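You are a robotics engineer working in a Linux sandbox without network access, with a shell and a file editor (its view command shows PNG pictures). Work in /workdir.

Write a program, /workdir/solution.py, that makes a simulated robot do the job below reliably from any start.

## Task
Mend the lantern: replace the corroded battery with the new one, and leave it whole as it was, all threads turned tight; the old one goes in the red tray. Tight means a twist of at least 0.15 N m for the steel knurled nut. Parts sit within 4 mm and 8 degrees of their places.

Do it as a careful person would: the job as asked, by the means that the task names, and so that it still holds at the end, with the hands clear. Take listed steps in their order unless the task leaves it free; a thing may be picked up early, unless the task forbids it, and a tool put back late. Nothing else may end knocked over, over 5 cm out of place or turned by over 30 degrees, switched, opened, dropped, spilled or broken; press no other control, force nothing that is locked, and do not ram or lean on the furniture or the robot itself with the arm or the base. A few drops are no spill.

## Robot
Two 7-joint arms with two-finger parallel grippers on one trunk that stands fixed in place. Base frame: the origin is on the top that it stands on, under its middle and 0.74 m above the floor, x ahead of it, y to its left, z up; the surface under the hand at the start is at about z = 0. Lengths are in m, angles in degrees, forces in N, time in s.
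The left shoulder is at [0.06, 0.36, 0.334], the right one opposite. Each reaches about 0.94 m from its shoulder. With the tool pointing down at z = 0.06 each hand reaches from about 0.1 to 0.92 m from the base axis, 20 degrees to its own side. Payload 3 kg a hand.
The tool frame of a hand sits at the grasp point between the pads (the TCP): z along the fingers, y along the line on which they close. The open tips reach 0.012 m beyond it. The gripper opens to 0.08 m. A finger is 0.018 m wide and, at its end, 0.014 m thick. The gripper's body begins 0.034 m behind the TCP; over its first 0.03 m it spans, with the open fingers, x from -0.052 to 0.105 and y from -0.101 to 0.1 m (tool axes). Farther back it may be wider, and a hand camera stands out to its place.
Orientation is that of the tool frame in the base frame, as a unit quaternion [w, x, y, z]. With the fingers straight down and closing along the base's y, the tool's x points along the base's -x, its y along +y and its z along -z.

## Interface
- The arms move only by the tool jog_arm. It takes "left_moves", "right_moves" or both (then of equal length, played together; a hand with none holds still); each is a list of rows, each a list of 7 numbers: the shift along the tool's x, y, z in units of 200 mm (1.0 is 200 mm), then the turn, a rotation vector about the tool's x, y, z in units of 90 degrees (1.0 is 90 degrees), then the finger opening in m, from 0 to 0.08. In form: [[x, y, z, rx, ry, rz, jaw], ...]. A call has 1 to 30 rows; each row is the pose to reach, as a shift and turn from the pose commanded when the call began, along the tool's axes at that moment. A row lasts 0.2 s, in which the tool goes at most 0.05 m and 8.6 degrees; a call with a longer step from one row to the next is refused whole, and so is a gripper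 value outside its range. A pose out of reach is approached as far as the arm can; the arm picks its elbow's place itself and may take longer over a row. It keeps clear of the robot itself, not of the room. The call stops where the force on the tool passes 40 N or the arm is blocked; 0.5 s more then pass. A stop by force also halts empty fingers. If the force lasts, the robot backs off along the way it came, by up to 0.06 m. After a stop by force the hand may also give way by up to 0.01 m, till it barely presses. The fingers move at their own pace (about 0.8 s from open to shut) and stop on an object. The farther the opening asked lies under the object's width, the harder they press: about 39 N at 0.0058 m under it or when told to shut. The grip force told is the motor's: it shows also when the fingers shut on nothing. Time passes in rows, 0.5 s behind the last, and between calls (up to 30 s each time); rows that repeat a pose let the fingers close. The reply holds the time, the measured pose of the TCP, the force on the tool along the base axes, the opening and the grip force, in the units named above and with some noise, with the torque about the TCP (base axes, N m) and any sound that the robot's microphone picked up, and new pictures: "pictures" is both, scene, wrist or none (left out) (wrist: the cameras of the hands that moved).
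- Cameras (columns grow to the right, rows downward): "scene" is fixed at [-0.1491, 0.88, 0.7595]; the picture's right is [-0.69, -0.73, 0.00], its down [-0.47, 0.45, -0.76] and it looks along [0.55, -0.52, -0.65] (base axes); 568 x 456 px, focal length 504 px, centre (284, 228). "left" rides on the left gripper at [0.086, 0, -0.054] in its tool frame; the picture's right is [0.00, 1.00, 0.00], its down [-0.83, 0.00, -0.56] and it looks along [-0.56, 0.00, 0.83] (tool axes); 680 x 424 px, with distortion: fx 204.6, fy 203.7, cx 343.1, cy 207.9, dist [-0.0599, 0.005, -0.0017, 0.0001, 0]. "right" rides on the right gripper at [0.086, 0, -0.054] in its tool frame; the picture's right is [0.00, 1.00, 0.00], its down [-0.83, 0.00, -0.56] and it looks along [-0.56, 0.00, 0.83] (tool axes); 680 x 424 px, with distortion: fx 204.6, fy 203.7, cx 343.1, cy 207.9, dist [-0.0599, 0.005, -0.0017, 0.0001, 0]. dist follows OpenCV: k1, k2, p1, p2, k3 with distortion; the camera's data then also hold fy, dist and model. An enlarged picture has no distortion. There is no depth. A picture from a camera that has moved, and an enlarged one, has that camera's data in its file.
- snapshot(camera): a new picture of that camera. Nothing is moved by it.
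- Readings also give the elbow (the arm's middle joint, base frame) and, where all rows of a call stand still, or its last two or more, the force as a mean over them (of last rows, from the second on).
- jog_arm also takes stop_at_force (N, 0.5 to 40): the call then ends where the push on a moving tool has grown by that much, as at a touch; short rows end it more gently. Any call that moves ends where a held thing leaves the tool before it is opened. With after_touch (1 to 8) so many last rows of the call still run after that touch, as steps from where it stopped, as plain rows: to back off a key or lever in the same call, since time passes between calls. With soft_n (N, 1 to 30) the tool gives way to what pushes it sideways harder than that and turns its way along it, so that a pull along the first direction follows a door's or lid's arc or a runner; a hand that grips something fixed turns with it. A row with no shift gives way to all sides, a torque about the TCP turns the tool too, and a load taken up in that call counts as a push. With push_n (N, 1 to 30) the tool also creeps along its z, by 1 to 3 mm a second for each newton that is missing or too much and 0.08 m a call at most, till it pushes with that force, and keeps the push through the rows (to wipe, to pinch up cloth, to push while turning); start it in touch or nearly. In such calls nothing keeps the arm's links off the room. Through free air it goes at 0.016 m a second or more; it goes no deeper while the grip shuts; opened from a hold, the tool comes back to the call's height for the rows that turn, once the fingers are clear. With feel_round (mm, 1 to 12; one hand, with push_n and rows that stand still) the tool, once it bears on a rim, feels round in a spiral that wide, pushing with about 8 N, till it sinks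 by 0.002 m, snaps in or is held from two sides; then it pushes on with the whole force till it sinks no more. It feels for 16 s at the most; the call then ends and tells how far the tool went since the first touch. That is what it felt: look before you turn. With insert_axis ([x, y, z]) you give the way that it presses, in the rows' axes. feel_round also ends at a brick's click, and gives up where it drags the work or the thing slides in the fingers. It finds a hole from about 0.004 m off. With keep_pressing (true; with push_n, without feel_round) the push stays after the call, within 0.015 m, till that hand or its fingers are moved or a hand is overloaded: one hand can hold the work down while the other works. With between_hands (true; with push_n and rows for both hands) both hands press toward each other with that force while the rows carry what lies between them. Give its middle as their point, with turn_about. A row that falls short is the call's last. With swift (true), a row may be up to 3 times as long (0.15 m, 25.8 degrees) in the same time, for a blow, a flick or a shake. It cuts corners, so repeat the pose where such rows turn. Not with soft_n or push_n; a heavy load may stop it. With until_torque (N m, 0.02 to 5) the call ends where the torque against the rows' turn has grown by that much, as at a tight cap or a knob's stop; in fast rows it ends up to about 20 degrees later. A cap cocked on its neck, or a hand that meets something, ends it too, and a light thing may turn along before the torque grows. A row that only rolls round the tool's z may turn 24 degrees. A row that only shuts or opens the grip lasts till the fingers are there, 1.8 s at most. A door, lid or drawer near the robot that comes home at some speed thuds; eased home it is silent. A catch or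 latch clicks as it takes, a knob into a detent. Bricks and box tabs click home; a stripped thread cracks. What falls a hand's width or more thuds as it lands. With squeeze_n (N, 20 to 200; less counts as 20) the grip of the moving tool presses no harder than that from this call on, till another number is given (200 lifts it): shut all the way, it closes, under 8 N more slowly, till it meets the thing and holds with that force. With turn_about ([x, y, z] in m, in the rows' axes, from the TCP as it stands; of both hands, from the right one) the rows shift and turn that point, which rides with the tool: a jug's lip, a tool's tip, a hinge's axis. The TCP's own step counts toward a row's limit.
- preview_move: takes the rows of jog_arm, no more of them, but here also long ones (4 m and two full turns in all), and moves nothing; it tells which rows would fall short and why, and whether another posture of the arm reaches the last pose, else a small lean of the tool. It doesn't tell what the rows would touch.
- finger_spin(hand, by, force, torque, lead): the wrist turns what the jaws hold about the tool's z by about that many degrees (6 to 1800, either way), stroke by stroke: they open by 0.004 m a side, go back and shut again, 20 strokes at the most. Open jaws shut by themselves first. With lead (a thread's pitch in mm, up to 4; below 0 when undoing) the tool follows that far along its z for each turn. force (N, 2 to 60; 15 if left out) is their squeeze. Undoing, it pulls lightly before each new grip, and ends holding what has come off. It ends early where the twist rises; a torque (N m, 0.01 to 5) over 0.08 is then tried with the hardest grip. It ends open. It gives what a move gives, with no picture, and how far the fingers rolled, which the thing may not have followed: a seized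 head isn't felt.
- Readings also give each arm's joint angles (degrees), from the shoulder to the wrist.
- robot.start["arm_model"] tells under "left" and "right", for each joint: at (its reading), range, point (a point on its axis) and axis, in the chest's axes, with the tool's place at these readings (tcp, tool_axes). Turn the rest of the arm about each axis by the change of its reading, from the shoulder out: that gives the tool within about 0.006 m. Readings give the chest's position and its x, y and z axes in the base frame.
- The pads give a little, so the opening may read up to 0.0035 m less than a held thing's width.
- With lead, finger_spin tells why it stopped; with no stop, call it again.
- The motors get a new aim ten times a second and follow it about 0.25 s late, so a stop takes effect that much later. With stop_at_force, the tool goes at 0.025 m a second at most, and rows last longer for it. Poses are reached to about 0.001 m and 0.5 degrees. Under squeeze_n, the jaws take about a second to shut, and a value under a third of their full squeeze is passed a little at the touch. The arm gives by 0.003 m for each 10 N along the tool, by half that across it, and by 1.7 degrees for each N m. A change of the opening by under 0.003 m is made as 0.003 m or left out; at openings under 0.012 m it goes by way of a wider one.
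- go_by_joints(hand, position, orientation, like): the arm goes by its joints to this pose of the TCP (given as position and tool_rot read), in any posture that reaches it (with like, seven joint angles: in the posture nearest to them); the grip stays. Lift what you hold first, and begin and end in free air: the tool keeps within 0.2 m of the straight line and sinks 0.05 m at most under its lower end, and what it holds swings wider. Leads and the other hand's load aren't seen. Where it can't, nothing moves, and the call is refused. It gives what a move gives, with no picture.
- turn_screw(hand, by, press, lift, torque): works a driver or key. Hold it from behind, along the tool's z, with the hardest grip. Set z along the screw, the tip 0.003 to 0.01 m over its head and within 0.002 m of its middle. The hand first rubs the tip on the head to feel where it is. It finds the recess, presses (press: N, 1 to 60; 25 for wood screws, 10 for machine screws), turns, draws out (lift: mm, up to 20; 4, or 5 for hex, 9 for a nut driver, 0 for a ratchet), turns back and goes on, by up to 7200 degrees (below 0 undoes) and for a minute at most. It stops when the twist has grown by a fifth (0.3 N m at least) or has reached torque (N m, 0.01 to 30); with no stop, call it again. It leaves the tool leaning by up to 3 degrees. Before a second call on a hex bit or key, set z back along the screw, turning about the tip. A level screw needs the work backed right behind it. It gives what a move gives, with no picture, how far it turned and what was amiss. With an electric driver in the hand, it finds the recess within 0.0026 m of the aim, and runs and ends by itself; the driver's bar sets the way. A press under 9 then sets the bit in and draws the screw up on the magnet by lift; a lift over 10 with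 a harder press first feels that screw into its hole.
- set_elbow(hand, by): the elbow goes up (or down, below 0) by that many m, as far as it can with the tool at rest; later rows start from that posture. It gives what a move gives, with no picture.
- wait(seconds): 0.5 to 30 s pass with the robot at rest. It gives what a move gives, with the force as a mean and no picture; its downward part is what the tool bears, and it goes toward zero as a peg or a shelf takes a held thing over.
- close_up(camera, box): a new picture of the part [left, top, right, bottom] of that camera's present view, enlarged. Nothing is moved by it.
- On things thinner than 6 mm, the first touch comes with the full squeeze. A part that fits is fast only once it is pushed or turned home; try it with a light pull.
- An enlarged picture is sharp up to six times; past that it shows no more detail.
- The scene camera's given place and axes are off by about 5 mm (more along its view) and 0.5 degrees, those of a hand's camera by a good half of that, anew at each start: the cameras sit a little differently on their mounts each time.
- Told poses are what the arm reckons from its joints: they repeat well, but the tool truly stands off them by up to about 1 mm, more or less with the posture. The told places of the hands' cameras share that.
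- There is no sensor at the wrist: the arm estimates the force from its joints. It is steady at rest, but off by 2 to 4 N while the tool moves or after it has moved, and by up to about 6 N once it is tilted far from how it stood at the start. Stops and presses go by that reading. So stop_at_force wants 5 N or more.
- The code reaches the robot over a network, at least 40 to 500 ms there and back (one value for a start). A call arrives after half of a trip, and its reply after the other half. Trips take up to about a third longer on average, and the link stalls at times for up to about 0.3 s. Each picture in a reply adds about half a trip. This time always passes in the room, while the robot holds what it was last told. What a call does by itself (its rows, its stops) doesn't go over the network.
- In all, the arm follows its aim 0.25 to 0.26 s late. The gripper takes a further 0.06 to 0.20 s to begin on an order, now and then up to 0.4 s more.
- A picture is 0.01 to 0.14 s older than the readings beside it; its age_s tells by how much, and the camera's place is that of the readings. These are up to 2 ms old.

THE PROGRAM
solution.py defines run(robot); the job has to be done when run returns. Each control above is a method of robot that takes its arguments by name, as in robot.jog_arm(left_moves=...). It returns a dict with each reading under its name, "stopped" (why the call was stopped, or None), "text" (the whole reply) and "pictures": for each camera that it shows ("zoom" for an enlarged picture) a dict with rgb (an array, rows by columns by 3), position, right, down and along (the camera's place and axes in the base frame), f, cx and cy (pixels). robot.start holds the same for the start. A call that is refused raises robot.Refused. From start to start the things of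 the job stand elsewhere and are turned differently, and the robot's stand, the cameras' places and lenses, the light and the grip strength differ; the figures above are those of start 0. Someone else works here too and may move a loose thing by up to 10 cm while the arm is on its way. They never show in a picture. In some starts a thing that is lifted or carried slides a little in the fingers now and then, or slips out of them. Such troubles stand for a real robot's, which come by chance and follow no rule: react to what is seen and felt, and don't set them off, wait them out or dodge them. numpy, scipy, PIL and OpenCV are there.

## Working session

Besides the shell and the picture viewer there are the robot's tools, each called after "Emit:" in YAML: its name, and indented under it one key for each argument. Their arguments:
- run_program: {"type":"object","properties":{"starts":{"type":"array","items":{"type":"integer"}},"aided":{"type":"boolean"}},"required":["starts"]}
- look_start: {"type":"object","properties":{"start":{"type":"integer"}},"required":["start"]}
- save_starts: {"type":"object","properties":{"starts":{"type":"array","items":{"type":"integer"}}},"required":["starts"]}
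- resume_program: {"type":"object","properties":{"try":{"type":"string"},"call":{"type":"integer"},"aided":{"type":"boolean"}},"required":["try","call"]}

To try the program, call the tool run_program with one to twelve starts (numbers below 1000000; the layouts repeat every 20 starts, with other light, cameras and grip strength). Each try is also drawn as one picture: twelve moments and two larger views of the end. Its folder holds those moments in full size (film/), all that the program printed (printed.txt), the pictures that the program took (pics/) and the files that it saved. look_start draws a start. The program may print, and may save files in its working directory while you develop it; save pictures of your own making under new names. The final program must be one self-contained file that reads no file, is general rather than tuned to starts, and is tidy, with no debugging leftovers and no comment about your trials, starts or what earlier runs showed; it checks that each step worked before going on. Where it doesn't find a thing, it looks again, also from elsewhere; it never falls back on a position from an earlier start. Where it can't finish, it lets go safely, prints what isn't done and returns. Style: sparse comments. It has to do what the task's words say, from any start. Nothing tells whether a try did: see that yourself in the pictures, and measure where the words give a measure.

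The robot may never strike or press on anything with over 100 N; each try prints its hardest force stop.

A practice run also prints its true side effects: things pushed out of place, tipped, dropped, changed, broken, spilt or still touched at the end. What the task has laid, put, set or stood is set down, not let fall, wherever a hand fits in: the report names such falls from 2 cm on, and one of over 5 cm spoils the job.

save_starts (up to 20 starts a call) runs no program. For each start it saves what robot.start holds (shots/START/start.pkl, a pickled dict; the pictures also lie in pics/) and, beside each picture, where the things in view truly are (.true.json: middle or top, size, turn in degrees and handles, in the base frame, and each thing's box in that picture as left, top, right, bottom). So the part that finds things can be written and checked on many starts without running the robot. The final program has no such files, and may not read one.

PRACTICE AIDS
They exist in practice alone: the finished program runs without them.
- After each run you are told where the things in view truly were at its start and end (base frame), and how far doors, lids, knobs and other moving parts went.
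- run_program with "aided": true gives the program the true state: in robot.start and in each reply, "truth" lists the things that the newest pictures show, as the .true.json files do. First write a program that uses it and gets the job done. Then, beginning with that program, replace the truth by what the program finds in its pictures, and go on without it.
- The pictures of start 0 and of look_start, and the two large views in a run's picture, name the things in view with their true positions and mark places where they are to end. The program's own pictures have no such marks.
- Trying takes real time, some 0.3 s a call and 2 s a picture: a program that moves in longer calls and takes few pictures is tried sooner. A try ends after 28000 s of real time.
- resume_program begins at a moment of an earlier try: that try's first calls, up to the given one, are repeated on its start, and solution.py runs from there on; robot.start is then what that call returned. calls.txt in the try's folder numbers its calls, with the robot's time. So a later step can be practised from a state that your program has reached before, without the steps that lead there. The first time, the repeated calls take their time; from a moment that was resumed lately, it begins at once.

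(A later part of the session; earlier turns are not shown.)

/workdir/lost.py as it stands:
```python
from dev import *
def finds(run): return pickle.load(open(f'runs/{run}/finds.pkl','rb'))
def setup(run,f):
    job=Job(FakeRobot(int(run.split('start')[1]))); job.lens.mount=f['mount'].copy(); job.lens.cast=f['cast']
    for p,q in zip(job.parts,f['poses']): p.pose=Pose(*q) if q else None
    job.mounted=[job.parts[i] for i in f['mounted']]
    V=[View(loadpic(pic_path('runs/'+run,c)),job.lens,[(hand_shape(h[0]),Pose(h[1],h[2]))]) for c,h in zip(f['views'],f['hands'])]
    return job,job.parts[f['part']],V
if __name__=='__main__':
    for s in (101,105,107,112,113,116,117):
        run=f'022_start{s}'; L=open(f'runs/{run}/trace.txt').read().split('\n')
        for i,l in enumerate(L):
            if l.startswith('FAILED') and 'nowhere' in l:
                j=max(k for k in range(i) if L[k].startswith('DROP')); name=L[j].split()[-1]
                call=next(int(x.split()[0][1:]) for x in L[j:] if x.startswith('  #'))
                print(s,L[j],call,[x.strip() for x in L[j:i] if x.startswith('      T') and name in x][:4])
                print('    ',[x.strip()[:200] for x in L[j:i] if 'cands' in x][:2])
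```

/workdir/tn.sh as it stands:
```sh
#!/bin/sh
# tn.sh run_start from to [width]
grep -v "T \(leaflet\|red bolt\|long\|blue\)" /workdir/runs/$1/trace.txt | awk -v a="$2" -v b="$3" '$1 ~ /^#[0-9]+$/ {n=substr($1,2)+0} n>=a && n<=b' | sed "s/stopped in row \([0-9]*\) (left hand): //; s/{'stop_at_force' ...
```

```bash
cd /workdir && cat src/parts.py src/trace.py build.sh; cat src/x12.py; cat mc14.py mc15.py
```

```text
STUD, STUD_TOP, CLEAR = 43, 0.147, 0.162
THREAD, LEAD = 2160, 0.001
STROKE, GAIN = 40, 77.5
HOVER, PUSH = 0.06, 0.0105
REGRASP = 3
PROBES = [turn('z', 360 * k / n)[:, 0] * radius for radius, n in ((0.0009, 6), (0.0018, 12), (0.003, 12)) for k in range(n)]


def holes(colour, radius, *heights, xs=(-STUD, STUD)):
    return [(colour, ring(x, radius, z)[::-1]) for x in xs for z in heights]


def lamp(*profile):
    return lathe(0, *profile)[:, [0, 2, 1]] * [1, -1, 1] + [0, 0, 40.4]


BATTERY = Shape([('casing', box(23.45, 23.45, (0, 100), 1.9)), *[('steel', lathe(x, (3, 100), (3, 104.9))) for x in (-13, 13)]],
                [('red', patch((-21.1, -5), 19.1, 100))])
BODY = Shape([('orange', box(51.35, 28.75, (0, 78))), ('orange', lamp((23, 28.75), (37, 60.9))),
              ('dark', lamp((39.3, 60.9), (39.3, 74.9))),
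              *[('steel', lathe(x, (2.95, 78), (2.95, 145.9), (2.45, 146.7))) for x in (-STUD, STUD)]],
             [('dark', patch((-24.4, 24.4), 24.4, 78)), ('red', patch((-37.8, -27.8), 20, 78))])
BRIDGE = Shape([('green', box(48.6, 10.05, (0, 12)))],
               holes('green', 3.6, 0, 12) + holes('green', 4.6, 12, xs=(-13, 13))
               + [('copper', patch(x, 4.1, 12)) for x in ((-39.1, -17.9), (17.9, 39.1))])
HOOD = Shape([('orange', box(52.75, 28.85, (0, 47)))], [*holes('orange', 4.25, 47), ('orange', patch((-50.15, 50.15), 26.25, 0)[::-1])])
HANDLE = Shape([('dark', box(51.8, 11.85, (0, 6))), ('dark', box(6.5, 39.5, (0, 6))),
                *[('dark', box(6.5, y, (6, 31))) for y in ((32.7, 39.5), (-39.5, -32.7))],
                ('dark', box(7.75, 41.8, (30.3, 43.9), 3.2))], holes('dark', 3.5, 0, 6))
NUT = Shape([('steel', lathe(0, (10.55, 2.65), (10.55, 14))), ('steel', lathe(0, (6, 0), (6, 2.65)))],
            holes('steel', 3.05, 0, 14, xs=(0,)))
TRAY = Shape([('red', np.vstack([box(65, 58, (0, 30)), box(58, 65, (0, 30)), box(63, 63, (0, 30))]))])
HOLLOW_TRAY = Shape([('red', box(62, 62, (0, 4)))]
                    + [('red', box((59, 65), 63, (0, 30)) @ turn('z', yaw)) for yaw in range(0, 360, 90)])
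FILLING = Shape([('casing', box(42, 42, (0, 110)))])


@lru_cache
def joined(*parts):
    def moved(items, part):
        return [(colour, points + part.seat.p * 1000) for colour, points in items]
    return Shape([item for part in parts for item in moved(part.shape.pieces, part)])


def hand_shape(opening):
    y = opening * 500
    pad = box(9.5, (y, y + 14.5), (-9, 12))
    knuckle = np.vstack([box(9.5, (y + 4, y + 14.5), (-9, -8)), box(11, (y + 12, y + 26), (-24, -22))])
    root = box(12, (y + 2, y + 27), (-38, -23))
    fingers = [piece * [1, side, 1] for piece in (pad, knuckle, root) for side in (1, -1)]
    return Shape([('casing', piece) for piece in (*fingers, box((-30, 22), 100, (-90, -36)))])


def plates(*items):
    """Points on level plates, each given by its centre, half sizes and height."""
    spaced = [[np.linspace(c - h, c + h, int(h / 0.011) + 2) for c, h in zip(centre, half)] + [[z]] for centre, half, z in items]
    return np.vstack([np.stack(np.meshgrid(*axes), -1).reshape(-1, 3) for axes in spaced])


FINGER = plates(((0, 0.007), (0.009, 0.007), 0.012), ((0, 0.017), (0.009, 0.009), -0.01))
PALM = plates(((0, 0), (0.027, 0.103), -0.035), ((-0.04, 0), (0.012, 0.018), -0.044), ((0.083, 0), (0.023, 0.02), -0.053),
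              ((0.11, 0), (0.008, 0.02), -0.088), *[((-0.04, 0.04), (0.03, 0.03), z) for z in (-0.118, -0.138)],
              *[((0, 0), (half, half), z) for half, z in ((0.045, -0.09), (0.045, -0.12), (0.06, -0.16), (0.06, -0.2), (0.07, -0.24))])
HAND = np.vstack([FINGER, FINGER * [1, -1, 1], PALM])
OPENS = np.outer(np.repeat([0.5, -0.5, 0], [len(FINGER), len(FINGER), len(PALM)]), [0, 1, 0])


def hand_points(opening):
    """The hand's underside in the tool frame."""
    return HAND + np.multiply.outer(opening, OPENS)


def strain(tool, opening):
    """The cost of a leaning hand; without bound where it would meet the bench."""
    lean, lowest = lean_of(tool.R), tool.place(hand_points(opening))[..., 2].min(-1)
    return np.where((lean < 1.1) & (lowest > 0.002), 0.3 * lean ** 2 + 2 * lean ** 4, np.inf)


def between_fingers(shape, tool):
    """How far the shape reaches up between the fingers, and how wide it is there."""
    across, aside, deep = np.moveaxis(tool.local(shape.cloud), -1, 0)
    return -deep.min(-1), 2 * np.max(np.abs(aside) * (np.abs(across) < 0.014) * (deep < 0.016), -1)


class Grip(Pose):
    """The tool's pose on a part, the width between the pads there, and the cost of so poor a hold; or a stack of grips."""

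    def __init__(self, p, R, width, cost=0.0, play=0.012):
        super().__init__(p, R)
        self.fields = [self.p, R, *np.broadcast_arrays(width, cost, play, self.p[..., 0])[:3]]
        self.width, self.cost, self.play = self.fields[2:]
        self.opening = self.width + self.play

    def __getitem__(self, index):
        return Grip(*[field[index] for field in self.fields])

    def skewed(self, shape, pose, skew):
        """Turned about the upright and opened wider: as the fingers shut, they turn the part after them."""
        tool = pose.inverse() @ (pose @ self).turned(skew)
        return Grip(tool.p, tool.R, np.maximum(between_fingers(shape, tool)[1], self.width), play=0.008)


def foremost(costs, grips, count):
    """The indices of the cheapest grips, one for each direction."""
    order = np.argsort(costs)[:np.sum(costs < np.inf)]
    return order[np.sort(np.unique(grips.R[order].round(3) + 0, axis=0, return_index=True)[1])[:count]]


def pinches(shape, play, axis, width, middle, span, aside=0):
    """Grips from all round that close along the axis: on the middle, moved by up to span, and aside on the pads (mm)."""
    y = np.eye(3)['xyz'.index(axis)]
    ways = [turn(axis, angle) @ np.roll(y, 1) for angle in range(0, 360, 10)]
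    offsets = list(product(*[np.unique(np.linspace(-half, half, 5 if half > 29 else 3)) for half in span]))
    on = every(np.add(middle, offsets) / 1000, [np.column_stack([np.cross(side, z), side, z]) for z in ways for side in (y, -y)])
    for across, back in product(sorted({0, -aside, aside}), (-0.008, 0.0, 0.004, 0.008)):
        cost = np.linalg.norm(on.p - shape.middle, axis=1) + 1500 * (back + 0.008) ** 2 + abs(across) / 20
        grips = Grip((on @ Pose([across / 1000, 0, -back])).p, on.R, width / 1000, cost, play)
        deep, wide = between_fingers(shape, grips)
        yield grips[(deep < 0.027) & (wide < grips.width + 0.004)]


class Part:
    """seat: its pose on the lantern; grip: the plain one, which mounts it; rests: the ways it lies, upright first."""

    def __init__(self, name, shape, period=360, seat=(0.0, 0.0), grip=None, rests=(), pinch=()):
        self.name, self.shape, self.period, self.grip, self.pinch = name, shape, period, grip, pinch
        self.seat = standing(seat[0], 0, seat[1])
        self.rests = [shape.lying(turn('zy', angles)) for angles in ((0, 0), *rests)]
        self.pose, self.slack = None, 0.0

    @property
    def middle(self):
        return self.pose.place(self.shape.middle)

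    @property
    def stands(self):
        return self.pose.R[2, 2] > 0.999 and self.pose.p[2] < 0.006

    @property
    def proud(self):
        """How far above its seat a nut stands, slack degrees from tight."""
        return np.clip(self.slack, 0, THREAD) / 360 * LEAD

    @cached_property
    def grips(self):
        stacks = [self.grip[None], *[grips for way in self.pinch for grips in pinches(self.shape, self.grip.play, *way)]]
        return Grip(*map(np.concatenate, zip(*[grips.fields for grips in stacks])))

    def alike(self, pose):
        return [pose @ standing(0, 0, 0, yaw) for yaw in range(0, 360, self.period)]

    def releases(self, rest, grip):
        """The ways to set it down at rest, as cost and pose: level, or tipped no farther than it will fall back."""
        R = rest.R @ grip.R
        axis, poses = np.cross(UP, R[..., 2]) / (np.sin(lean_of(R))[..., None] + 1e-6), []
        for tip in np.radians(np.arange(0, 51, 10)):
            tipped = spin(axis * tip) @ rest.R
            pivot = self.shape.corners[np.argmin(tipped[..., 2, :] @ self.shape.corners.T, -1)]
            poses.append(Pose(rest.place(pivot) * [1, 1, 0], tipped) @ Pose(-pivot))
        rising = np.cumprod(np.diff([(pose @ Pose(self.shape.middle)).p[..., 2] for pose in poses], axis=0) > 0, 0)
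        rising[0], on_finger = 1, 1.5 * R[..., 2, 1] ** 2
        return [(np.where(rising[k], strain(pose @ grip, grip.opening) + on_finger + 0.3 * k, np.inf), pose)
                for k, pose in enumerate(poses[:-1])]

    def taking(self, pose):
        return strain(pose @ self.grips, self.grips.opening) + self.grips.cost

    @cached_property
    def to_go(self):
        """For each grip, the cost of setting down and taking anew till the plain grip is reached."""
        take = np.array([self.taking(rest) for rest in self.rests])
        leave = np.min([[cost for cost, _ in self.releases(rest, self.grips)] for rest in self.rests], 1)
        to_go = np.array([0] + [np.inf] * (take.shape[1] - 1))
        for _ in range(4):
            to_go[1:] = np.min(leave + REGRASP + np.min(take + to_go, 1)[:, None], 0)[1:]
        return to_go

    @cached_property
    def takings(self):
        """For each rest, cost and grip of the best ways to take it up."""
        costs = [self.taking(rest) + self.to_go for rest in self.rests]
        return [[(cost[k], self.grips[k]) for k in foremost(cost, self.grips, 40)] for cost in costs]


import pickle, json, time, traceback, sys
TR = open('trace.txt', 'w', buffering=1)
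QUIET = False
def tr(*a): print(*a, file=TR)
np.set_printoptions(precision=4, suppress=True, linewidth=200)
STATE = dict(n=0, t=0, truth={}, job=None, pic=0, fits=[])
WATCH = ('orange lantern', 'new battery', 'lantern hood', 'lantern handle', 'steel knurled nut', 'red tray', 'corroded', 'contact', 'leaflet', 'red bolt', 'long valve', 'blue gauge')
def tilt_of(R): return np.degrees(np.arccos(np.clip(R[2, 2], -1, 1)))
class Proxy:
    def __init__(s, robot): s._r = robot; s.start = robot.start; s.Refused = robot.Refused
    def __getattr__(s, name):
        f = getattr(s._r, name)
        def call(**kw):
            rep = f(**kw); STATE['n'] += 1; STATE['t'] = rep.get('time', STATE['t'])
            extra = [l for l in rep['text'].split('\n') if not l.startswith(('time', 'left_', 'right_', 'chest')) and 'joints allow' not in l and l.strip()]
            opts = {k: v for k, v in kw.items() if not k.endswith('moves')}
            if name in ('snapshot', 'close_up'):
                STATE['pic'] = STATE['n']; STATE['last'] = list(rep['pictures'].values())[0]
                tr('  #%d %s' % (STATE['n'], name), opts.get('box', ''))
            elif 'left_position' in rep:
                w, x, y, z = rep['left_tool_rot']; R = Rotation.from_quat([x, y, z, w]).as_matrix()
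                tr('  #%d t%.0f %s%d' % (STATE['n'], STATE['t'], name[:3], len(kw.get('left_moves', []))), opts or '', rep['left_position'], 'yaw %.1f tilt %.1f' % (wrap(yaw_of(R)), 180 - tilt_of(R)), 'f', rep['left_ft_force'], 'tz', rep['left_ft_torque'][2], 'w', rep['left_width'], 'q', np.round(rep['left_joint angles'][:3]).astype(int), ('STOP ' + str(rep['stopped'])[:60]) if rep['stopped'] else '', ' | '.join(l for l in extra if not l.startswith('stopped')))
            else: tr('  #%d %s' % (STATE['n'], name), ' | '.join(extra))
            if name in ('snapshot', 'close_up'):
                now = {}; STATE.setdefault('alltruth', []).append([t for t in rep.get('truth', []) if 'centre' in t])
                for t in rep.get('truth', []):
                    if any(k in t['name'] for k in WATCH) and 'centre' in t: now.setdefault(t['name'], []).append((*t['centre'], t['yaw'], t['tilt']))
                    new = [e for e in v if e not in STATE['truth'].get(k, [])[-3:]]
                    if new: tr('      T', k, *new); STATE['truth'][k] = STATE['truth'].get(k, [])[-2:] + new if k in ('leaflet', 'steel knurled nut') else new
            return rep
        return call
def shape_name(shape):
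    return next((k for k, v in globals().items() if v is shape), {6: 'HOODED', 11: 'LIDDED', 13: 'WHOLE'}.get(len(shape.pieces), 'OTHER'))
_fit = fit
def note_fit(by, shape, pose, out, share, views, others, calibrate=False):
    tr('    fit', shape_name(shape), by, out.p, 'yaw %.1f tilt %.1f' % (out.yaw, tilt_of(out.R)), 'moved', (1000 * (out.p - pose.p)).round(1), '%.1f' % wrap(out.yaw - pose.yaw), 'share %.2f' % share, ('mount %s' % (views[0].lens.mount * 1000).round(1)) if calibrate else '')
    STATE['fits'].append(dict(call=STATE['n'], by=by, shape=shape_name(shape), start=(pose.p, pose.R), out=(out.p, out.R), share=share, mount=views[0].lens.mount.copy(), cast=views[0].lens.cast.copy(),
                              others=[(shape_name(s), p.p, p.R) for s, p in others], views=[getattr(v, 'call', None) for v in views], hands=[getattr(v, 'hand', None) for v in views]))
def fit(shape, pose, views, *a, **kw):
    out, share = _fit(shape, pose, views, *a, **kw)
    by = sys._getframe(1).f_code.co_name
    if by not in ('judge', '_best_fit', 'best_fit'): note_fit(by, shape, pose, out, share, views, kw.get('others', a[1] if len(a) > 1 else ()), kw.get('calibrate'))
    return out, share
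_best_fit = best_fit
def best_fit(shape, guesses, view, *a, **kw):
    out, share = _best_fit(shape, guesses, view, *a, **kw)
    note_fit(sys._getframe(1).f_code.co_name, shape, guesses[0], out, share, [view], kw.get('others', a[1] if len(a) > 1 else ()))
    return out, share
_cands = Job.candidates
def _c(self, part, views, centre, half, rests, *a):
    t = time.process_time(); out = _cands(self, part, views, centre, half, rests, *a)
    def which(p): return int(np.argmax([r.R[2] @ p.R[2] for r in part.rests]))
    tr('    cands', part.name, 'half', half[0], '%.1fs' % (time.process_time() - t), *['[%.2f %.2f r%d %s]' % (a, b, which(p), (p.place(part.shape.middle) * 1000).round().astype(int)) for a, b, p in out[:4]])
    STATE.setdefault('finds', []).append(dict(call=STATE['n'], part=self.parts.index(part), views=[v.call for v in views], hands=[v.hand for v in views], centre=centre, half=half, mount=self.lens.mount.copy(), cast=self.lens.cast.copy(),
        poses=[p.pose and (p.pose.p, p.pose.R) for p in self.parts], mounted=[self.parts.index(p) for p in self.mounted], truth=STATE.get('alltruth', [])[-3:]))
    return out
Job.candidates = _c
_next_grip = Job.next_grip
def _bg(self, part):
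    t = time.process_time(); g, place = _next_grip(self, part)
    tool = part.pose @ g
    tr('    grip', 'plain' if g is part.grip else 'regrasp' if place else 'skew', (g.p * 1000).round(), 'w %.4f' % g.width, 'lean %.0f' % (180 - tilt_of(tool.R)), 'effort %.2f' % self.effort(self.room(part), tool, g.opening), '%.1fs' % (time.process_time() - t))
    if place: note_place(self, part, *place, g, g.opening, t)
    return g, place
Job.next_grip = _bg
def note_place(self, part, rel, rest, hold, opening, t):
    tool = rel @ hold
    tr('    parking', rest.p, 'rest', int(np.argmax([r.R[2] @ rest.R[2] for r in part.rests])), 'tip %.0f' % rel.apart(rest)[1], 'lean %.0f' % (180 - tilt_of(tool.R)), 'cz %.1f' % (rest @ hold).R[2, 1], 'effort %.2f' % self.effort(self.room(part), tool, opening), '%.1fs' % (time.process_time() - t))
_parking = Job.free_place
def _pk(self, part, hold):
    t = time.process_time(); place = _parking(self, part, hold); note_place(self, part, *place, hold, hold.opening, t)
    return place
Job.free_place = _pk
def traced(name):
    f = getattr(Job, name)
    def g(self, *a, **kw):
        if name != 'picture': tr(name.upper(), *[x.name for x in a if isinstance(x, Part)], 't%.0f' % STATE['t'])
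        out = f(self, *a, **kw)
        if name == 'picture': out.call = STATE['n']; out.hand = (self.arm.width, self.arm.tool.p, self.arm.tool.R)
        return out
    setattr(Job, name, g)
for _n in 'wrench picture survey calibrate move_lantern return_lantern take_off park pick_up put_on screw_on set_down find recover free_hand see_on_studs remove refit discard examine set_right lift square_up give_up fetch shift look_on_lantern bare_hood tip_off'.split():
    if hasattr(Job, _n): traced(_n)
_see_hold = Job.see_hold
def _sh(self):
    before = self.hold
    _see_hold(self)
    tr('    slide', ((self.hold.p - before.p) * 1000).round(1))
Job.see_hold = _sh
_init = Job.__init__
def _i(self, robot): _init(self, robot); STATE['job'] = self
Job.__init__ = _i
_tinit = Exception.__init__
def _t(self, *a): _tinit(self, *a); tr('!!', type(self).__name__, *a); QUIET or print('!! #%d' % STATE['n'], str(a[0])[:60])
Trouble.__init__ = _t
_run = run
def run(robot):
    try: _run(Proxy(robot))
    except Exception: tr(traceback.format_exc()); print(traceback.format_exc()[-600:])
    finally:
        pickle.dump(STATE['fits'], open('fits.pkl', 'wb')); pickle.dump(STATE.get('finds', []), open('finds.pkl', 'wb')); STATE['job'].bench and pickle.dump(STATE['job'].bench.height, open('height.pkl', 'wb')); print('t=%.0f calls=%d' % (STATE['t'], STATE['n']))
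#!/bin/sh
cd /workdir/src && cat motion.py camera.py shape.py parts.py bench.py plan.py look.py job.py "$@" > ../solution.py && cd .. && python3 -m py_compile solution.py && wc -l solution.py


QUIET = True
DONE = []
def _leave(self, x, y, z):
    part = self.held; DONE.append(part)
    side = np.sign(x); want = self.body.pose.yaw + (0 if side > 0 else 180)
    flip = abs(wrap(want + 45)) > 90
    R = down(want + 180, -20) if flip else down(want, 20)
    def at(x, z): return Pose(self.body.pose.place([x, y, z + 0.007]) - R[:, 2] * 0.009, R)
    self.travel(at(x + side * 0.006, 0.19))
    self.arm.go(at(x + side * 0.006, z), step=0.004, stop_at_force=7)
    self.arm.go(at(x, z), step=0.002, stop_at_force=7)
    tr('DROP', part.name, np.array([x, y, z]))
    self.arm.grip(self.grip.opening)
    self.arm.go(self.arm.aim.backed(0.08), step=0.01)
    self.arm.grip(0.0)
    raise Trouble('slip')
def _case(self): return int(self.home.p[1] > 0.39)
def _far(self): return 0.017 + 0.0045 * (int(abs(self.home.p[0]) * 1e4) % 2)
_sd = Job.set_down
def _sd2(self, release, rest):
    if self.held is self.nuts[0] and not DONE and _case(self):
        _leave(self, -_far(self), 0.002, 0.134)
    return _sd(self, release, rest)
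Job.set_down = _sd2
_po = Job.put_on
def _po2(self, part):
    if part in self.nuts and not hasattr(part, 'once'):
        part.once = True
        if _case(self):
            if part is self.nuts[1]: _leave(self, 0.0385 - _far(self), 0.0, 0.134)
        elif part is self.nuts[1]: _leave(self, _far(self), -0.002, 0.134)
        else: _leave(self, _far(self) - 0.0385, 0.001, 0.134)
    return _po(self, part)
Job.put_on = _po2
from mc5 import *
import collections
def last_states(run):
    F=pickle.load(open(f'runs/{run}/fits.pkl','rb')); out={}
    for f in F:
        if f['by']!='sight' or len(f['others'])!=8: continue
        names=[o[0] for o in f['others']]
        ks=[k for k in range(2,8) if ORDER[k]==f['shape'] and ORDER[:k]+ORDER[k+1:]==names]
        if not ks: continue
        k=ks[-1]; poses=[(p,R) for _,p,R in f['others']]; P=Pose(*f['out']); P=standing(*P.p[:2],0,P.yaw); poses.insert(k,(P.p,P.R))
        m=tuple(i for i in range(1,8) if np.linalg.norm((poses[i][0]-poses[0][0])[:2])<0.05)
        out[k,m]=(run,k,poses,m)
    return list(out.values())
def moved(s,n=12):
    job,part=get(s); rng=np.random.default_rng(int(s[0][-3:])*10+s[1]); keep=part.pose; out=[]
    h=ndimage.maximum_filter(np.max([job.bench.height,*[job.bench.cover(*t) for t in job.things(part)]],0),3)
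    for _ in range(200):
        part.pose=standing(*(keep.p+turn('z',rng.uniform(0,360))[:,0]*rng.uniform(0.05,0.1))[:2],0,keep.yaw+rng.normal(0,5))
        if np.any(h[job.bench.cover(part.shape,part.pose)>0]>0): continue
        out.append((s[0],s[1],[(p.pose.p,p.pose.R) for p in job.parts],s[3]))
        if len(out)==n: break
    return out
def rate(s):
    job,part=get(s); job.tried=[]; O=job.in_reach(part)
    if not O: return 'none'
    e=float(job.effort(job.room(part),O[0][1]@O[0][2],O[0][2].opening))
    return ('tight' if e>5 else 'ok')+('K' if O[0][3] is None else '')
def both(s): return [(m,rate(m)) for m in moved(s,8)]
if __name__=='__main__':
    R=[d[5:] for k in ('046','047') for d in sorted(glob.glob(f'runs/{k}_start*'))]
    S=[s for r in R for s in last_states(r)]
    O=[x for o in Pool(2).map(both,S,chunksize=2) for x in o]; pickle.dump(O,open('M14.pkl','wb'))
    C=collections.defaultdict(collections.Counter)
    for m,r in O: C[ORDER[m[1]]][r]+=1
    for k in C: print(k,dict(C[k]))
from mc14 import *
def test(a):
    m,r0=a; r=rate(m); job,part=get(m); t=time.process_time()
    if r=='ok': return r,'-',0
    try: tool,shift=job.dragging(part)
    except Trouble: return r,'no',time.process_time()-t
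    t=time.process_time()-t; e=float(job.effort(job.room(part),tool,0.0))
    P=list(m[2]); P[m[1]]=(P[m[1]][0]+shift,P[m[1]][1])
    return r,('T' if e>5 else 'D')+rate((m[0],m[1],P,m[3])),t
if __name__=='__main__':
    O=[a for a in pickle.load(open(sys.argv[1],'rb')) if a[1]!='ok']
    R=Pool(2).map(test,O,chunksize=2); pickle.dump([(a[0],'none') for a,r in zip(O,R) if r[:2]==('none','no')],open('M15.pkl','wb'))
    C=collections.defaultdict(collections.Counter)
    for (m,_),r in zip(O,R): C[ORDER[m[1]],r[0]][r[1]]+=1
    for k in sorted(C): print(*k,dict(C[k]))
    print(np.percentile([r[2] for r in R],[50,90,100]))
```

```bash
cd /workdir && cat mc5.py | head -60; ./tn.sh 047_start281 430 520 190 | head -120
```

```text
from lost import *
import sys, dev
from multiprocessing import Pool
def base_job(run):
    k=int(run.split('start')[1]); job=Job(FakeRobot(k)); load_bench(job,run); return job
def load_bench(job,run):
    st=FakeRobot(int(run.split('start')[1])).start; job.arm=Arm(type('R',(),{'start':st})(),'left')
    b=Bench.__new__(Bench); b.cells=grid(job.arm.shoulder[:2] + [0.3, 0.0], (0.36, 0.55), b.CELL, 0.0); b.height=pickle.load(open(f'runs/{run}/height.pkl','rb')); b.height[:2]=np.where(np.linalg.norm((b.cells[:2]-job.arm.shoulder)[...,:2],axis=2)<0.075,0.28,0.01); job.bench=b
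ORDER=['BODY','BATTERY','BRIDGE','HOOD','HANDLE','NUT','NUT','BATTERY','HOLLOW_TRAY']
def states(run):
    F=pickle.load(open(f'runs/{run}/fits.pkl','rb')); out={}
    for f in F:
        if f['by'] not in('see','sight') or len(f['others'])!=8 or f['out'][0][2]>0.003 or f['shape'] in('TRAY',): continue
        names=[o[0] for o in f['others']]
        ks=[k for k in range(1,8) if ORDER[k]==f['shape'] and ORDER[:k]+ORDER[k+1:]==names]
        if not ks or ks[-1]==1: continue
        k=ks[-1]; poses=[(p,R) for _,p,R in f['others']]; poses.insert(k,f['out'])
        m=tuple(i for i in range(1,8) if np.linalg.norm((poses[i][0]-poses[0][0])[:2])<0.05)
        out[k,m,f['by']=='sight' and 7 not in m and k==7]=(k,poses,m)
    return list(out.values())
def set_state(job,poses,m):
    for p,q in zip(job.parts,poses): p.pose=Pose(*q)
    job.mounted=[job.parts[i] for i in m]; job.tight=[]
def sample(runs,n,seed=0):
    rng=np.random.default_rng(seed); S=[]; job=base_job(runs[0])
    for run in runs:
        load_bench(job,run)
        for k,poses,m in states(run):
            set_state(job,poses,m); part=job.parts[k]; h=np.max([job.bench.height,*[job.bench.cover(*t) for t in job.things(part)]],0)
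            a,b=[(q.p-job.arm.shoulder)[:2] for q in (job.body.pose,part.pose)]; got=0
            while got<n:
                t=np.clip(rng.uniform(-0.1,1.25),0,1); r=np.hypot(*a)*(1-t)+np.hypot(*b)*t; an=heading(a)*(1-t)+heading(b)*t
                xy=job.arm.shoulder[:2]+turn('z',an)[:2,0]*r+rng.normal(0,0.04,2)
                rest=part.rests[0 if rng.random()<(0.1 if k==7 else 0.35) else rng.integers(1,len(part.rests))]
                pose=standing(*xy,0,rng.uniform(0,360))@rest; c=job.bench.cover(part.shape,pose)>0
                if np.all(h[c]<0.0045) and h[c].min()>0: pose=pose.raised(0.004)
                elif np.any(h[c]>0): continue
                P=list(poses); P[k]=(pose.p,pose.R); S.append((run,k,P,m)); got+=1
    return S
JOB=None
def get(s):
    global JOB
    run,k,poses,m=s
    JOB=JOB or base_job(run); load_bench(JOB,run); set_state(JOB,poses,m); return JOB,JOB.parts[k]
def chain(s):
    job,part=get(s); log=[]
    for n in range(8):
        t=time.process_time()
        try: g,place=job.next_grip(part)
        except Trouble: return ('park%d' if job.in_reach(part) else 'reach%d')%n,log
        t=time.process_time()-t
        if g is part.grip: return 'ok%d'%n,log
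        if place:
            rel,rest=place; log.append(('re',rel.apart(rest)[1],np.degrees(lean_of((rel@g).R)),rest.p,t,float(job.effort(job.room(part),part.pose@g,g.opening)))); part.pose=rest
        else:
            tool=part.pose@g; y=tool.R[:,1]
            sk=min((0,15,-15,30,-30),key=lambda k:-max(np.abs((turn('z',k)@part.pose.R).T@y))if part not in job.nuts or abs((part.pose.R.T@y)[2])>0.7 else abs((turn('z',k)@part.pose.R)[:,2]@y))
            c=Pose(tool.p); log.append(('sk',sk,0,tool.p,t,float(job.effort(job.room(part),tool,g.opening)))); part.pose=c.turned(sk)@c.inverse()@part.pose
    return 'loop',log
def table(S,R):
  #430 t997 jog24  [0.4103, 0.4002, 0.1591] yaw -100.7 tilt 0.1 f [0.7, 0.3, 3.6] w 0.0589 q [ -3 -14  -4]  
  #431 t998 jog1 sf15 [0.4103, 0.4002, 0.1593] yaw -100.4 tilt 0.1 f [1.1, 0.2, 3.5] w 0.0589 q [ -3 -14  -4]  
  #432 close_up [229, 121, 452, 259]
    fit BATTERY see [0.4093 0.4    0.    ] yaw -100.5 tilt 0.0 moved [-0.3 -0.4  0. ] -0.0 share 1.00 
  #433 t998 jog1  [0.4086, 0.3999, 0.1442] yaw -100.4 tilt 0.1 f [0.2, 0.6, 3.0] w 0.0589 q [ -3 -11  -4]  
  #434 t1002 jog12 sf7 [0.4096, 0.3998, 0.1003] yaw -100.4 tilt 0.1 f [-1.2, 0.2, 2.5] w 0.0589 q [-2 -1 -4]  
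  #435 t1003 jog2  [0.4096, 0.3998, 0.1003] yaw -100.4 tilt 0.1 f [-2.1, -0.1, 4.8] w 0.0467 q [-2 -1 -4]  
  #436 close_up [183, 143, 498, 339]
    fit BATTERY sight [0.4095 0.4001 0.0004] yaw -100.5 tilt 0.1 moved [-0.1  0.2  0.4] -0.1 share 0.97 
  #437 t1005 jog4  [0.4089, 0.4, 0.12] yaw -100.4 tilt 0.1 f [-0.9, 1.1, -3.0] w 0.0467 q [-2 -6 -4]  
PUT_ON new battery t1005
  #438 t1007 jog10  [0.3681, 0.4694, 0.2752] yaw -53.9 tilt 0.3 f [0.3, -0.5, -2.2] w 0.0467 q [-19 -37  -1]  
  #439 t1008 jog1 sf15 [0.3681, 0.4693, 0.2617] yaw -54.1 tilt 0.3 f [-0.7, 1.1, -1.1] w 0.0467 q [-18 -35  -1]  
  #440 close_up [92, 38, 576, 339]
    fit BATTERY see_hold [0.3682 0.4696 0.1619] yaw -54.2 tilt 0.2 moved [ 0.  0. -0.] 0.0 share 0.91 
    fit BODY fit_lantern [ 0.3412  0.5059 -0.    ] yaw -53.8 tilt 0.0 moved [-0.3 -0.1  0. ] 0.2 share 0.96 
    slide [-0. -0.  0.]
  #441 t1010 jog2  [0.3402, 0.5052, 0.2621] yaw -53.7 tilt 0.3 f [1.9, -0.7, -3.6] w 0.0467 q [-24 -38  -4]  
  #442 t1016 jog30 sf6 [0.3411, 0.5056, 0.1873] yaw -53.8 tilt 0.1 f [-0.2, 1.1, -2.7] w 0.0467 q [-23 -26  -5]  
  #443 t1023 jog30 sf6 [0.3414, 0.5055, 0.1131] yaw -53.8 tilt 0.1 f [0.6, 1.7, -2.8] w 0.0467 q [-22  -9  -6]  
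  #444 t1025 jog10 sf6 [0.3417, 0.5057, 0.1055] yaw -53.8 tilt 0.0 f [-0.1, 0.8, -1.1] w 0.0467 q [-22  -7  -7] STOP touch  
  #445 t1026 jog2  [0.3417, 0.5057, 0.1054] yaw -53.8 tilt 0.0 f [-0.3, 0.5, 1.9] w 0.0589 q [-22  -7  -7]  
  #446 t1027 jog2  [0.3417, 0.5057, 0.1054] yaw -53.8 tilt 0.0 f [-0.6, 0.1, 1.7] w 0.0589 q [-22  -7  -7]  
  #447 t1028 jog3  [0.3407, 0.5056, 0.1657] yaw -53.8 tilt 0.0 f [0.3, 1.7, -0.6] w 0.0589 q [-22 -22  -6]  
  #448 close_up [127, 91, 504, 326]
    fit BODY fit_lantern [ 0.3412  0.506  -0.    ] yaw -53.9 tilt 0.0 moved [-0.1  0.1  0. ] -0.1 share 0.89 
    fit BATTERY see [0.3417 0.5058 0.005 ] yaw -54.1 tilt 0.0 moved [ 0.6 -0.2  0. ] -0.2 share 0.97 
REFIT contact bridge t1028
PICK_UP contact bridge t1028
SET_RIGHT contact bridge t1028
    grip plain [ 0.  0. 14.] w 0.0194 lean 0 effort 0.21 0.1s
LIFT contact bridge t1028
  #449 t1031 jog12  [0.4203, 0.5702, 0.1872] yaw -140.3 tilt 0.3 f [-0.1, 0.1, 0.9] w 0.0319 q [ -6  -8 -25]  
  #450 t1036 jog3 sf15 [0.4199, 0.5701, 0.0741] yaw -140.0 tilt 0.3 f [-0.9, -0.1, 1.2] w 0.0319 q [ -8  12 -20]  
  #451 close_up [214, 120, 471, 280]
    fit BRIDGE see [0.4181 0.5673 0.    ] yaw -139.9 tilt 0.0 moved [-1.8 -2.5  0. ] 0.5 share 0.09 
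!! Trouble the contact bridge is not where it was
RECOVER t1036
FREE_HAND t1036
  #452 t1037 jog1  [0.4199, 0.5699, 0.0743] yaw -140.1 tilt 0.3 f [-0.5, -0.1, 1.5] w 0.0319 q [ -8  12 -20]  
  #453 t1038 jog2  [0.4199, 0.5699, 0.0742] yaw -140.1 tilt 0.3 f [-0.7, -0.2, 1.5] w 0.0399 q [ -8  12 -20]  
  #454 t1040 jog5  [0.4198, 0.5698, 0.1135] yaw -140.1 tilt 0.3 f [-0.1, -0.1, 0.2] w 0.0399 q [ -5   4 -24]  
FIND contact bridge t1040
  #455 t1042 jog8  [0.4731, 0.6156, 0.3303] yaw -140.0 tilt 0.1 f [-0.3, -0.5, 2.1] w 0.0399 q [ -5 -11 -25]  
  #456 close_up [137, 22, 555, 283]
  #457 t1046 jog17  [0.3538, 0.5935, 0.3301] yaw -19.5 tilt 0.3 f [1.1, 1.7, 0.3] w 0.0399 q [-28 -31 -10]  
  #458 close_up [138, 40, 518, 277]
  #459 t1050 jog16  [0.432, 0.5009, 0.3295] yaw 100.2 tilt 0.2 f [-1.3, 2.5, 1.5] w 0.0399 q [-44 -28  22]  
  #460 close_up [180, 55, 530, 273]
    cands contact bridge half 0.13 3.6s [0.64 0.86 r0 [464 527   6]] [0.64 0.85 r0 [464 527   6]] [0.47 0.84 r3 [464 526   6]] [0.40 0.73 r3 [467 529   6]]
EXAMINE contact bridge t1050
  #461 t1060 jog30  [0.5175, 0.5599, 0.3298] yaw -131.8 tilt 0.3 f [-1.9, 0.6, 1.9] w 0.0399 q [-14  -8  -9]  
  #462 t1062 jog2  [0.5232, 0.5645, 0.3299] yaw -147.6 tilt 0.1 f [-2.1, 0.4, 1.1] w 0.0399 q [-13  -7 -10]  
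  #463 close_up [252, 111, 434, 224]
  #464 t1066 jog17  [0.4026, 0.5589, 0.3297] yaw -27.7 tilt 0.2 f [2.1, 1.4, 0.9] w 0.0399 q [-34 -27   3]  
  #465 close_up [251, 110, 431, 223]
  #466 t1070 jog17  [0.4671, 0.4567, 0.33] yaw 92.8 tilt 0.3 f [0.3, 1.9, 1.4] w 0.0399 q [-48 -26  32]  
  #467 close_up [264, 118, 422, 217]
    cands contact bridge half 0.025 3.3s [0.75 0.85 r0 [464 527   6]] [0.75 0.85 r0 [464 527   6]] [0.62 0.87 r3 [464 527   6]] [0.41 0.67 r3 [457 522   6]]
REFIT contact bridge t1070
PICK_UP contact bridge t1070
SET_RIGHT contact bridge t1070
    grip regrasp [20.  0. 16.] w 0.0194 lean 10 effort 5.76 0.8s
    parking [0.3799 0.3698 0.    ] rest 0 tip 10 lean 0 cz 0.0 effort 0.31 0.8s
LIFT contact bridge t1070
  #468 t1081 jog30  [0.441, 0.5071, 0.1353] yaw -136.1 tilt 9.5 f [-0.6, 1.1, 3.3] w 0.0319 q [-21  -2  -2]  
  #469 t1082 jog1  [0.4394, 0.5095, 0.1282] yaw -144.1 tilt 9.7 f [-0.8, 0.3, 3.2] w 0.0319 q [-21  -1  -2]  
  #470 t1084 jog2 sf15 [0.4399, 0.5093, 0.0747] yaw -143.8 tilt 10.1 f [-1.1, 1.2, 3.2] w 0.0319 q [-16  11 -10]  
  #471 close_up [198, 88, 484, 267]
    fit BRIDGE see [0.4641 0.5266 0.    ] yaw -143.9 tilt 0.0 moved [-0.1 -0.8  0. ] 0.1 share 0.98 
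  #472 t1085 jog1  [0.4427, 0.5102, 0.0605] yaw -143.8 tilt 10.1 f [-0.8, 1.7, 2.9] w 0.0319 q [-14  15 -11]  
  #473 t1087 jog12 sf7 [0.444, 0.5119, 0.0429] yaw -143.8 tilt 9.9 f [0.3, 1.5, 3.1] w 0.0319 q [-13  19 -12] STOP touch  
!! Trouble the hand met something at the contact bridge
RECOVER t1087
FREE_HAND t1087
  #474 t1088 jog1  [0.4439, 0.512, 0.043] yaw -143.8 tilt 10.1 f [0.4, 1.3, 2.8] w 0.0319 q [-13  19 -12]  
  #475 t1089 jog2  [0.4443, 0.5123, 0.043] yaw -143.8 tilt 9.9 f [1.2, 1.1, 2.5] w 0.0399 q [-13  19 -12]  
  #476 t1090 jog4  [0.4383, 0.5076, 0.0818] yaw -143.8 tilt 9.9 f [-0.3, 1.5, 1.0] w 0.0399 q [-18   9  -8]  
REFIT contact bridge t1090
PICK_UP contact bridge t1090
SET_RIGHT contact bridge t1090
    grip regrasp [20.  0. 16.] w 0.0194 lean 10 effort 6.76 0.9s
    parking [0.3799 0.3698 0.    ] rest 0 tip 10 lean 0 cz 0.0 effort 0.31 0.9s
LIFT contact bridge t1090
  #477 t1092 jog2  [0.4395, 0.5089, 0.0949] yaw -143.9 tilt 10.1 f [0.3, 2.0, 1.6] w 0.0319 q [-21   7  -3]  
  #478 t1094 jog1 sf15 [0.4401, 0.5091, 0.0752] yaw -143.9 tilt 10.1 f [1.1, 1.8, 2.5] w 0.0319 q [-18  11  -7]  
  #479 close_up [198, 90, 483, 267]
    fit BRIDGE see [0.4642 0.5265 0.    ] yaw -143.8 tilt 0.0 moved [ 0.1 -0.1  0. ] 0.0 share 0.98 
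  #480 t1094 jog1  [0.442, 0.5106, 0.0599] yaw -143.8 tilt 10.1 f [1.2, 1.4, 1.7] w 0.0319 q [-15  15 -11]  
  #481 t1096 jog12 sf7 [0.4447, 0.5128, 0.0428] yaw -143.8 tilt 10.1 f [-1.4, 1.2, 10.3] w 0.0319 q [-14  19 -12] STOP touch  
!! Trouble the hand met something at the contact bridge
RECOVER t1096
FREE_HAND t1096
  #482 t1097 jog1  [0.4445, 0.5126, 0.0431] yaw -143.8 tilt 9.9 f [0.8, 1.6, 1.7] w 0.0319 q [-14  19 -12]  
  #483 t1098 jog2  [0.4445, 0.5126, 0.0428] yaw -143.8 tilt 9.9 f [1.0, 2.2, 1.5] w 0.0399 q [-14  19 -12]  
  #484 t1100 jog5  [0.4389, 0.5085, 0.0821] yaw -143.8 tilt 9.9 f [-0.2, 0.6, 0.6] w 0.0399 q [-19   9  -7]  
REFIT contact bridge t1100
PICK_UP contact bridge t1100
SET_RIGHT contact bridge t1100
    grip regrasp [20.  0. 16.] w 0.0194 lean 10 effort 7.76 0.8s
    parking [0.3799 0.3698 0.    ] rest 0 tip 10 lean 0 cz 0.0 effort 0.31 0.9s
LIFT contact bridge t1100
  #485 t1102 jog2  [0.4395, 0.5084, 0.0953] yaw -143.8 tilt 9.9 f [0.8, 2.1, 0.7] w 0.0319 q [-21   6  -4]  
  #486 t1103 jog1 sf15 [0.4393, 0.5087, 0.075] yaw -143.8 tilt 9.9 f [-0.3, 2.3, 3.3] w 0.0319 q [-19  11  -6]  
  #487 close_up [198, 88, 484, 266]
    fit BRIDGE see [0.464  0.5265 0.    ] yaw -143.8 tilt 0.0 moved [-0.2  0.   0. ] -0.0 share 0.98 
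  #488 t1104 jog1  [0.4418, 0.5106, 0.0601] yaw -143.7 tilt 10.0 f [-0.4, 3.0, 3.1] w 0.0319 q [-15  15 -10]  
  #489 t1106 jog12 sf7 [0.4449, 0.5119, 0.0429] yaw -143.7 tilt 9.8 f [-1.0, 1.3, 1.6] w 0.0319 q [-14  19 -12] STOP touch  
!! Trouble the hand met something at the contact bridge
RECOVER t1106
FREE_HAND t1106
  #490 t1107 jog1  [0.4449, 0.5119, 0.043] yaw -143.7 tilt 9.9 f [-0.5, 1.9, 1.4] w 0.0319 q [-14  19 -12]  
  #491 t1108 jog2  [0.4448, 0.5118, 0.043] yaw -143.7 tilt 9.9 f [-0.3, 1.8, 0.6] w 0.0399 q [-14  19 -12]  
  #492 t1109 jog4  [0.4383, 0.5079, 0.0823] yaw -143.7 tilt 9.9 f [0.9, 1.3, 0.0] w 0.0399 q [-19   9  -6]  
REFIT contact bridge t1109
PICK_UP contact bridge t1109
SET_RIGHT contact bridge t1109
!! Trouble the contact bridge is out of reach
RECOVER t1109
FREE_HAND t1109
```

```bash
cd /workdir && cat lost.py | head -50; cat src/camera.py | head -60; ls runs/047_start281; sed -n 460,470p runs/047_start281/calls.txt | cut -c1-200; cat ed.py
```

```text
from dev import *
def finds(run): return pickle.load(open(f'runs/{run}/finds.pkl','rb'))
def setup(run,f):
    job=Job(FakeRobot(int(run.split('start')[1]))); job.lens.mount=f['mount'].copy(); job.lens.cast=f['cast']
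    for p,q in zip(job.parts,f['poses']): p.pose=Pose(*q) if q else None
    job.mounted=[job.parts[i] for i in f['mounted']]
    V=[View(loadpic(pic_path('runs/'+run,c)),job.lens,[(hand_shape(h[0]),Pose(h[1],h[2]))]) for c,h in zip(f['views'],f['hands'])]
    return job,job.parts[f['part']],V
if __name__=='__main__':
    for s in (101,105,107,112,113,116,117):
        run=f'022_start{s}'; L=open(f'runs/{run}/trace.txt').read().split('\n')
        for i,l in enumerate(L):
            if l.startswith('FAILED') and 'nowhere' in l:
                j=max(k for k in range(i) if L[k].startswith('DROP')); name=L[j].split()[-1]
                call=next(int(x.split()[0][1:]) for x in L[j:] if x.startswith('  #'))
                print(s,L[j],call,[x.strip() for x in L[j:i] if x.startswith('      T') and name in x][:4])
                print('    ',[x.strip()[:200] for x in L[j:i] if 'cands' in x][:2])


COLOURS = ('green', 'orange', 'red', 'dark', 'steel', 'casing', 'copper', 'bench', 'yellow')
BENCH = np.array([-0.055, 0.115])


def ramp(value, zero, one):
    return np.clip((value - zero) / (one - zero), 0, 1)


def chroma(rgb):
    return -np.diff(np.log(rgb + 8), axis=-1)


class Lens:
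    """What is learnt about a camera: how it sits off its told place, and its colour cast."""

    def __init__(self):
        self.mount, self.cast = np.zeros(6), np.zeros(2)


class View:
    def __init__(self, picture, lens, hidden_by=()):
        self.rgb = np.array(picture['rgb'][..., :3], np.float32)
        self.smooth = cv2.GaussianBlur(self.rgb, (0, 0), 0.8)
        self.size = np.array(self.rgb.shape[1::-1])
        axes = np.array([picture['right'], picture['down'], picture['along']], float)
        self.told = Pose(picture['position'], Rotation.from_matrix(axes.T).as_matrix())
        self.focal = np.array([picture['f'], picture.get('fy') or picture['f']], float)
        self.centre = np.array([picture['cx'], picture['cy']], float)
        self.dist = np.array(picture.get('dist', np.zeros(5)), float)
        self.lens, self.hidden_by = lens, list(hidden_by)

    @cached_property
    def colours(self):
        """How much each pixel looks like each of COLOURS."""
        level = self.smooth.mean(2)
        rg, gb = np.moveaxis(chroma(self.smooth) - self.lens.cast, 2, 0)
        tint = np.hypot(rg, gb)
        off_bench = np.hypot((gb - rg - BENCH[1] + BENCH[0]) / 2, (rg + gb - BENCH.sum()) / 2.5)
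        bench = ramp(off_bench, 0.055, 0.025) * ramp(level, 50, 75)
        green = ramp(rg, -0.15, -0.32)
        yellow = ramp(gb - rg, 0.15, 0.25) * ramp(rg + gb, 0.1, 0.2) * ramp(rg, -0.15, -0.08) * ramp(level, 50, 75)
        return np.array([
            green,
            ramp(rg, 0.2, 0.4) * ramp(gb - 0.4 * rg, -0.03, 0.1),
            ramp(rg, 0.25, 0.5) * ramp(gb - 0.4 * rg, 0.05, -0.08),
            ramp(level, 160, 60) * ramp(tint, 0.4, 0.2) * (1 - bench),
            np.maximum(ramp(level, 70, 110) * ramp(tint, 0.25, 0.12) * ramp(gb - rg, 0.14, 0.07), ramp(level, 215, 240)),
            np.max([ramp(tint, 0.35, 0.2) * (1 - bench), green, yellow], 0),
            np.maximum(ramp(rg + gb, 0.1, 0.3), ramp(level, 215, 240)),
            bench,
            yellow], np.float32)

    @cached_property
    def bare(self):
        level = self.smooth.mean(2)
        spotless = ramp(level / (cv2.morphologyEx(level, cv2.MORPH_CLOSE, np.ones((13, 13))) + 1), 0.6, 0.8)
        return cv2.erode(cv2.medianBlur(self.colours[-2] + self.colours[-1], 5) * spotless, np.ones((3, 3)))

calls.txt
film
film.png
finds.pkl
fits.pkl
height.pkl
pics
printed.txt
solution.py
trace.txt
460 1050.2 s close_up
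461 1060.5 s jog_arm
462 1061.5 s jog_arm
463 1061.6 s close_up
464 1065.6 s jog_arm
465 1065.7 s close_up
466 1069.7 s jog_arm
467 1069.8 s close_up
468 1080.7 s jog_arm
469 1081.5 s jog_arm
470 1084.1 s jog_arm
def sub(f, a, b, n=1):
    s=open('/workdir/src/'+f).read(); assert s.count(a)>=1, (f,a); assert n==0 or s.count(a)==n, (f,a,s.count(a)); open('/workdir/src/'+f,'w').write(s.replace(a,b))
def between(f, a, b, new):
    s=open('/workdir/src/'+f).read(); i=s.index(a); j=s.index(b,i) if b else len(s); open('/workdir/src/'+f,'w').write(s[:i]+new+s[j:])
```

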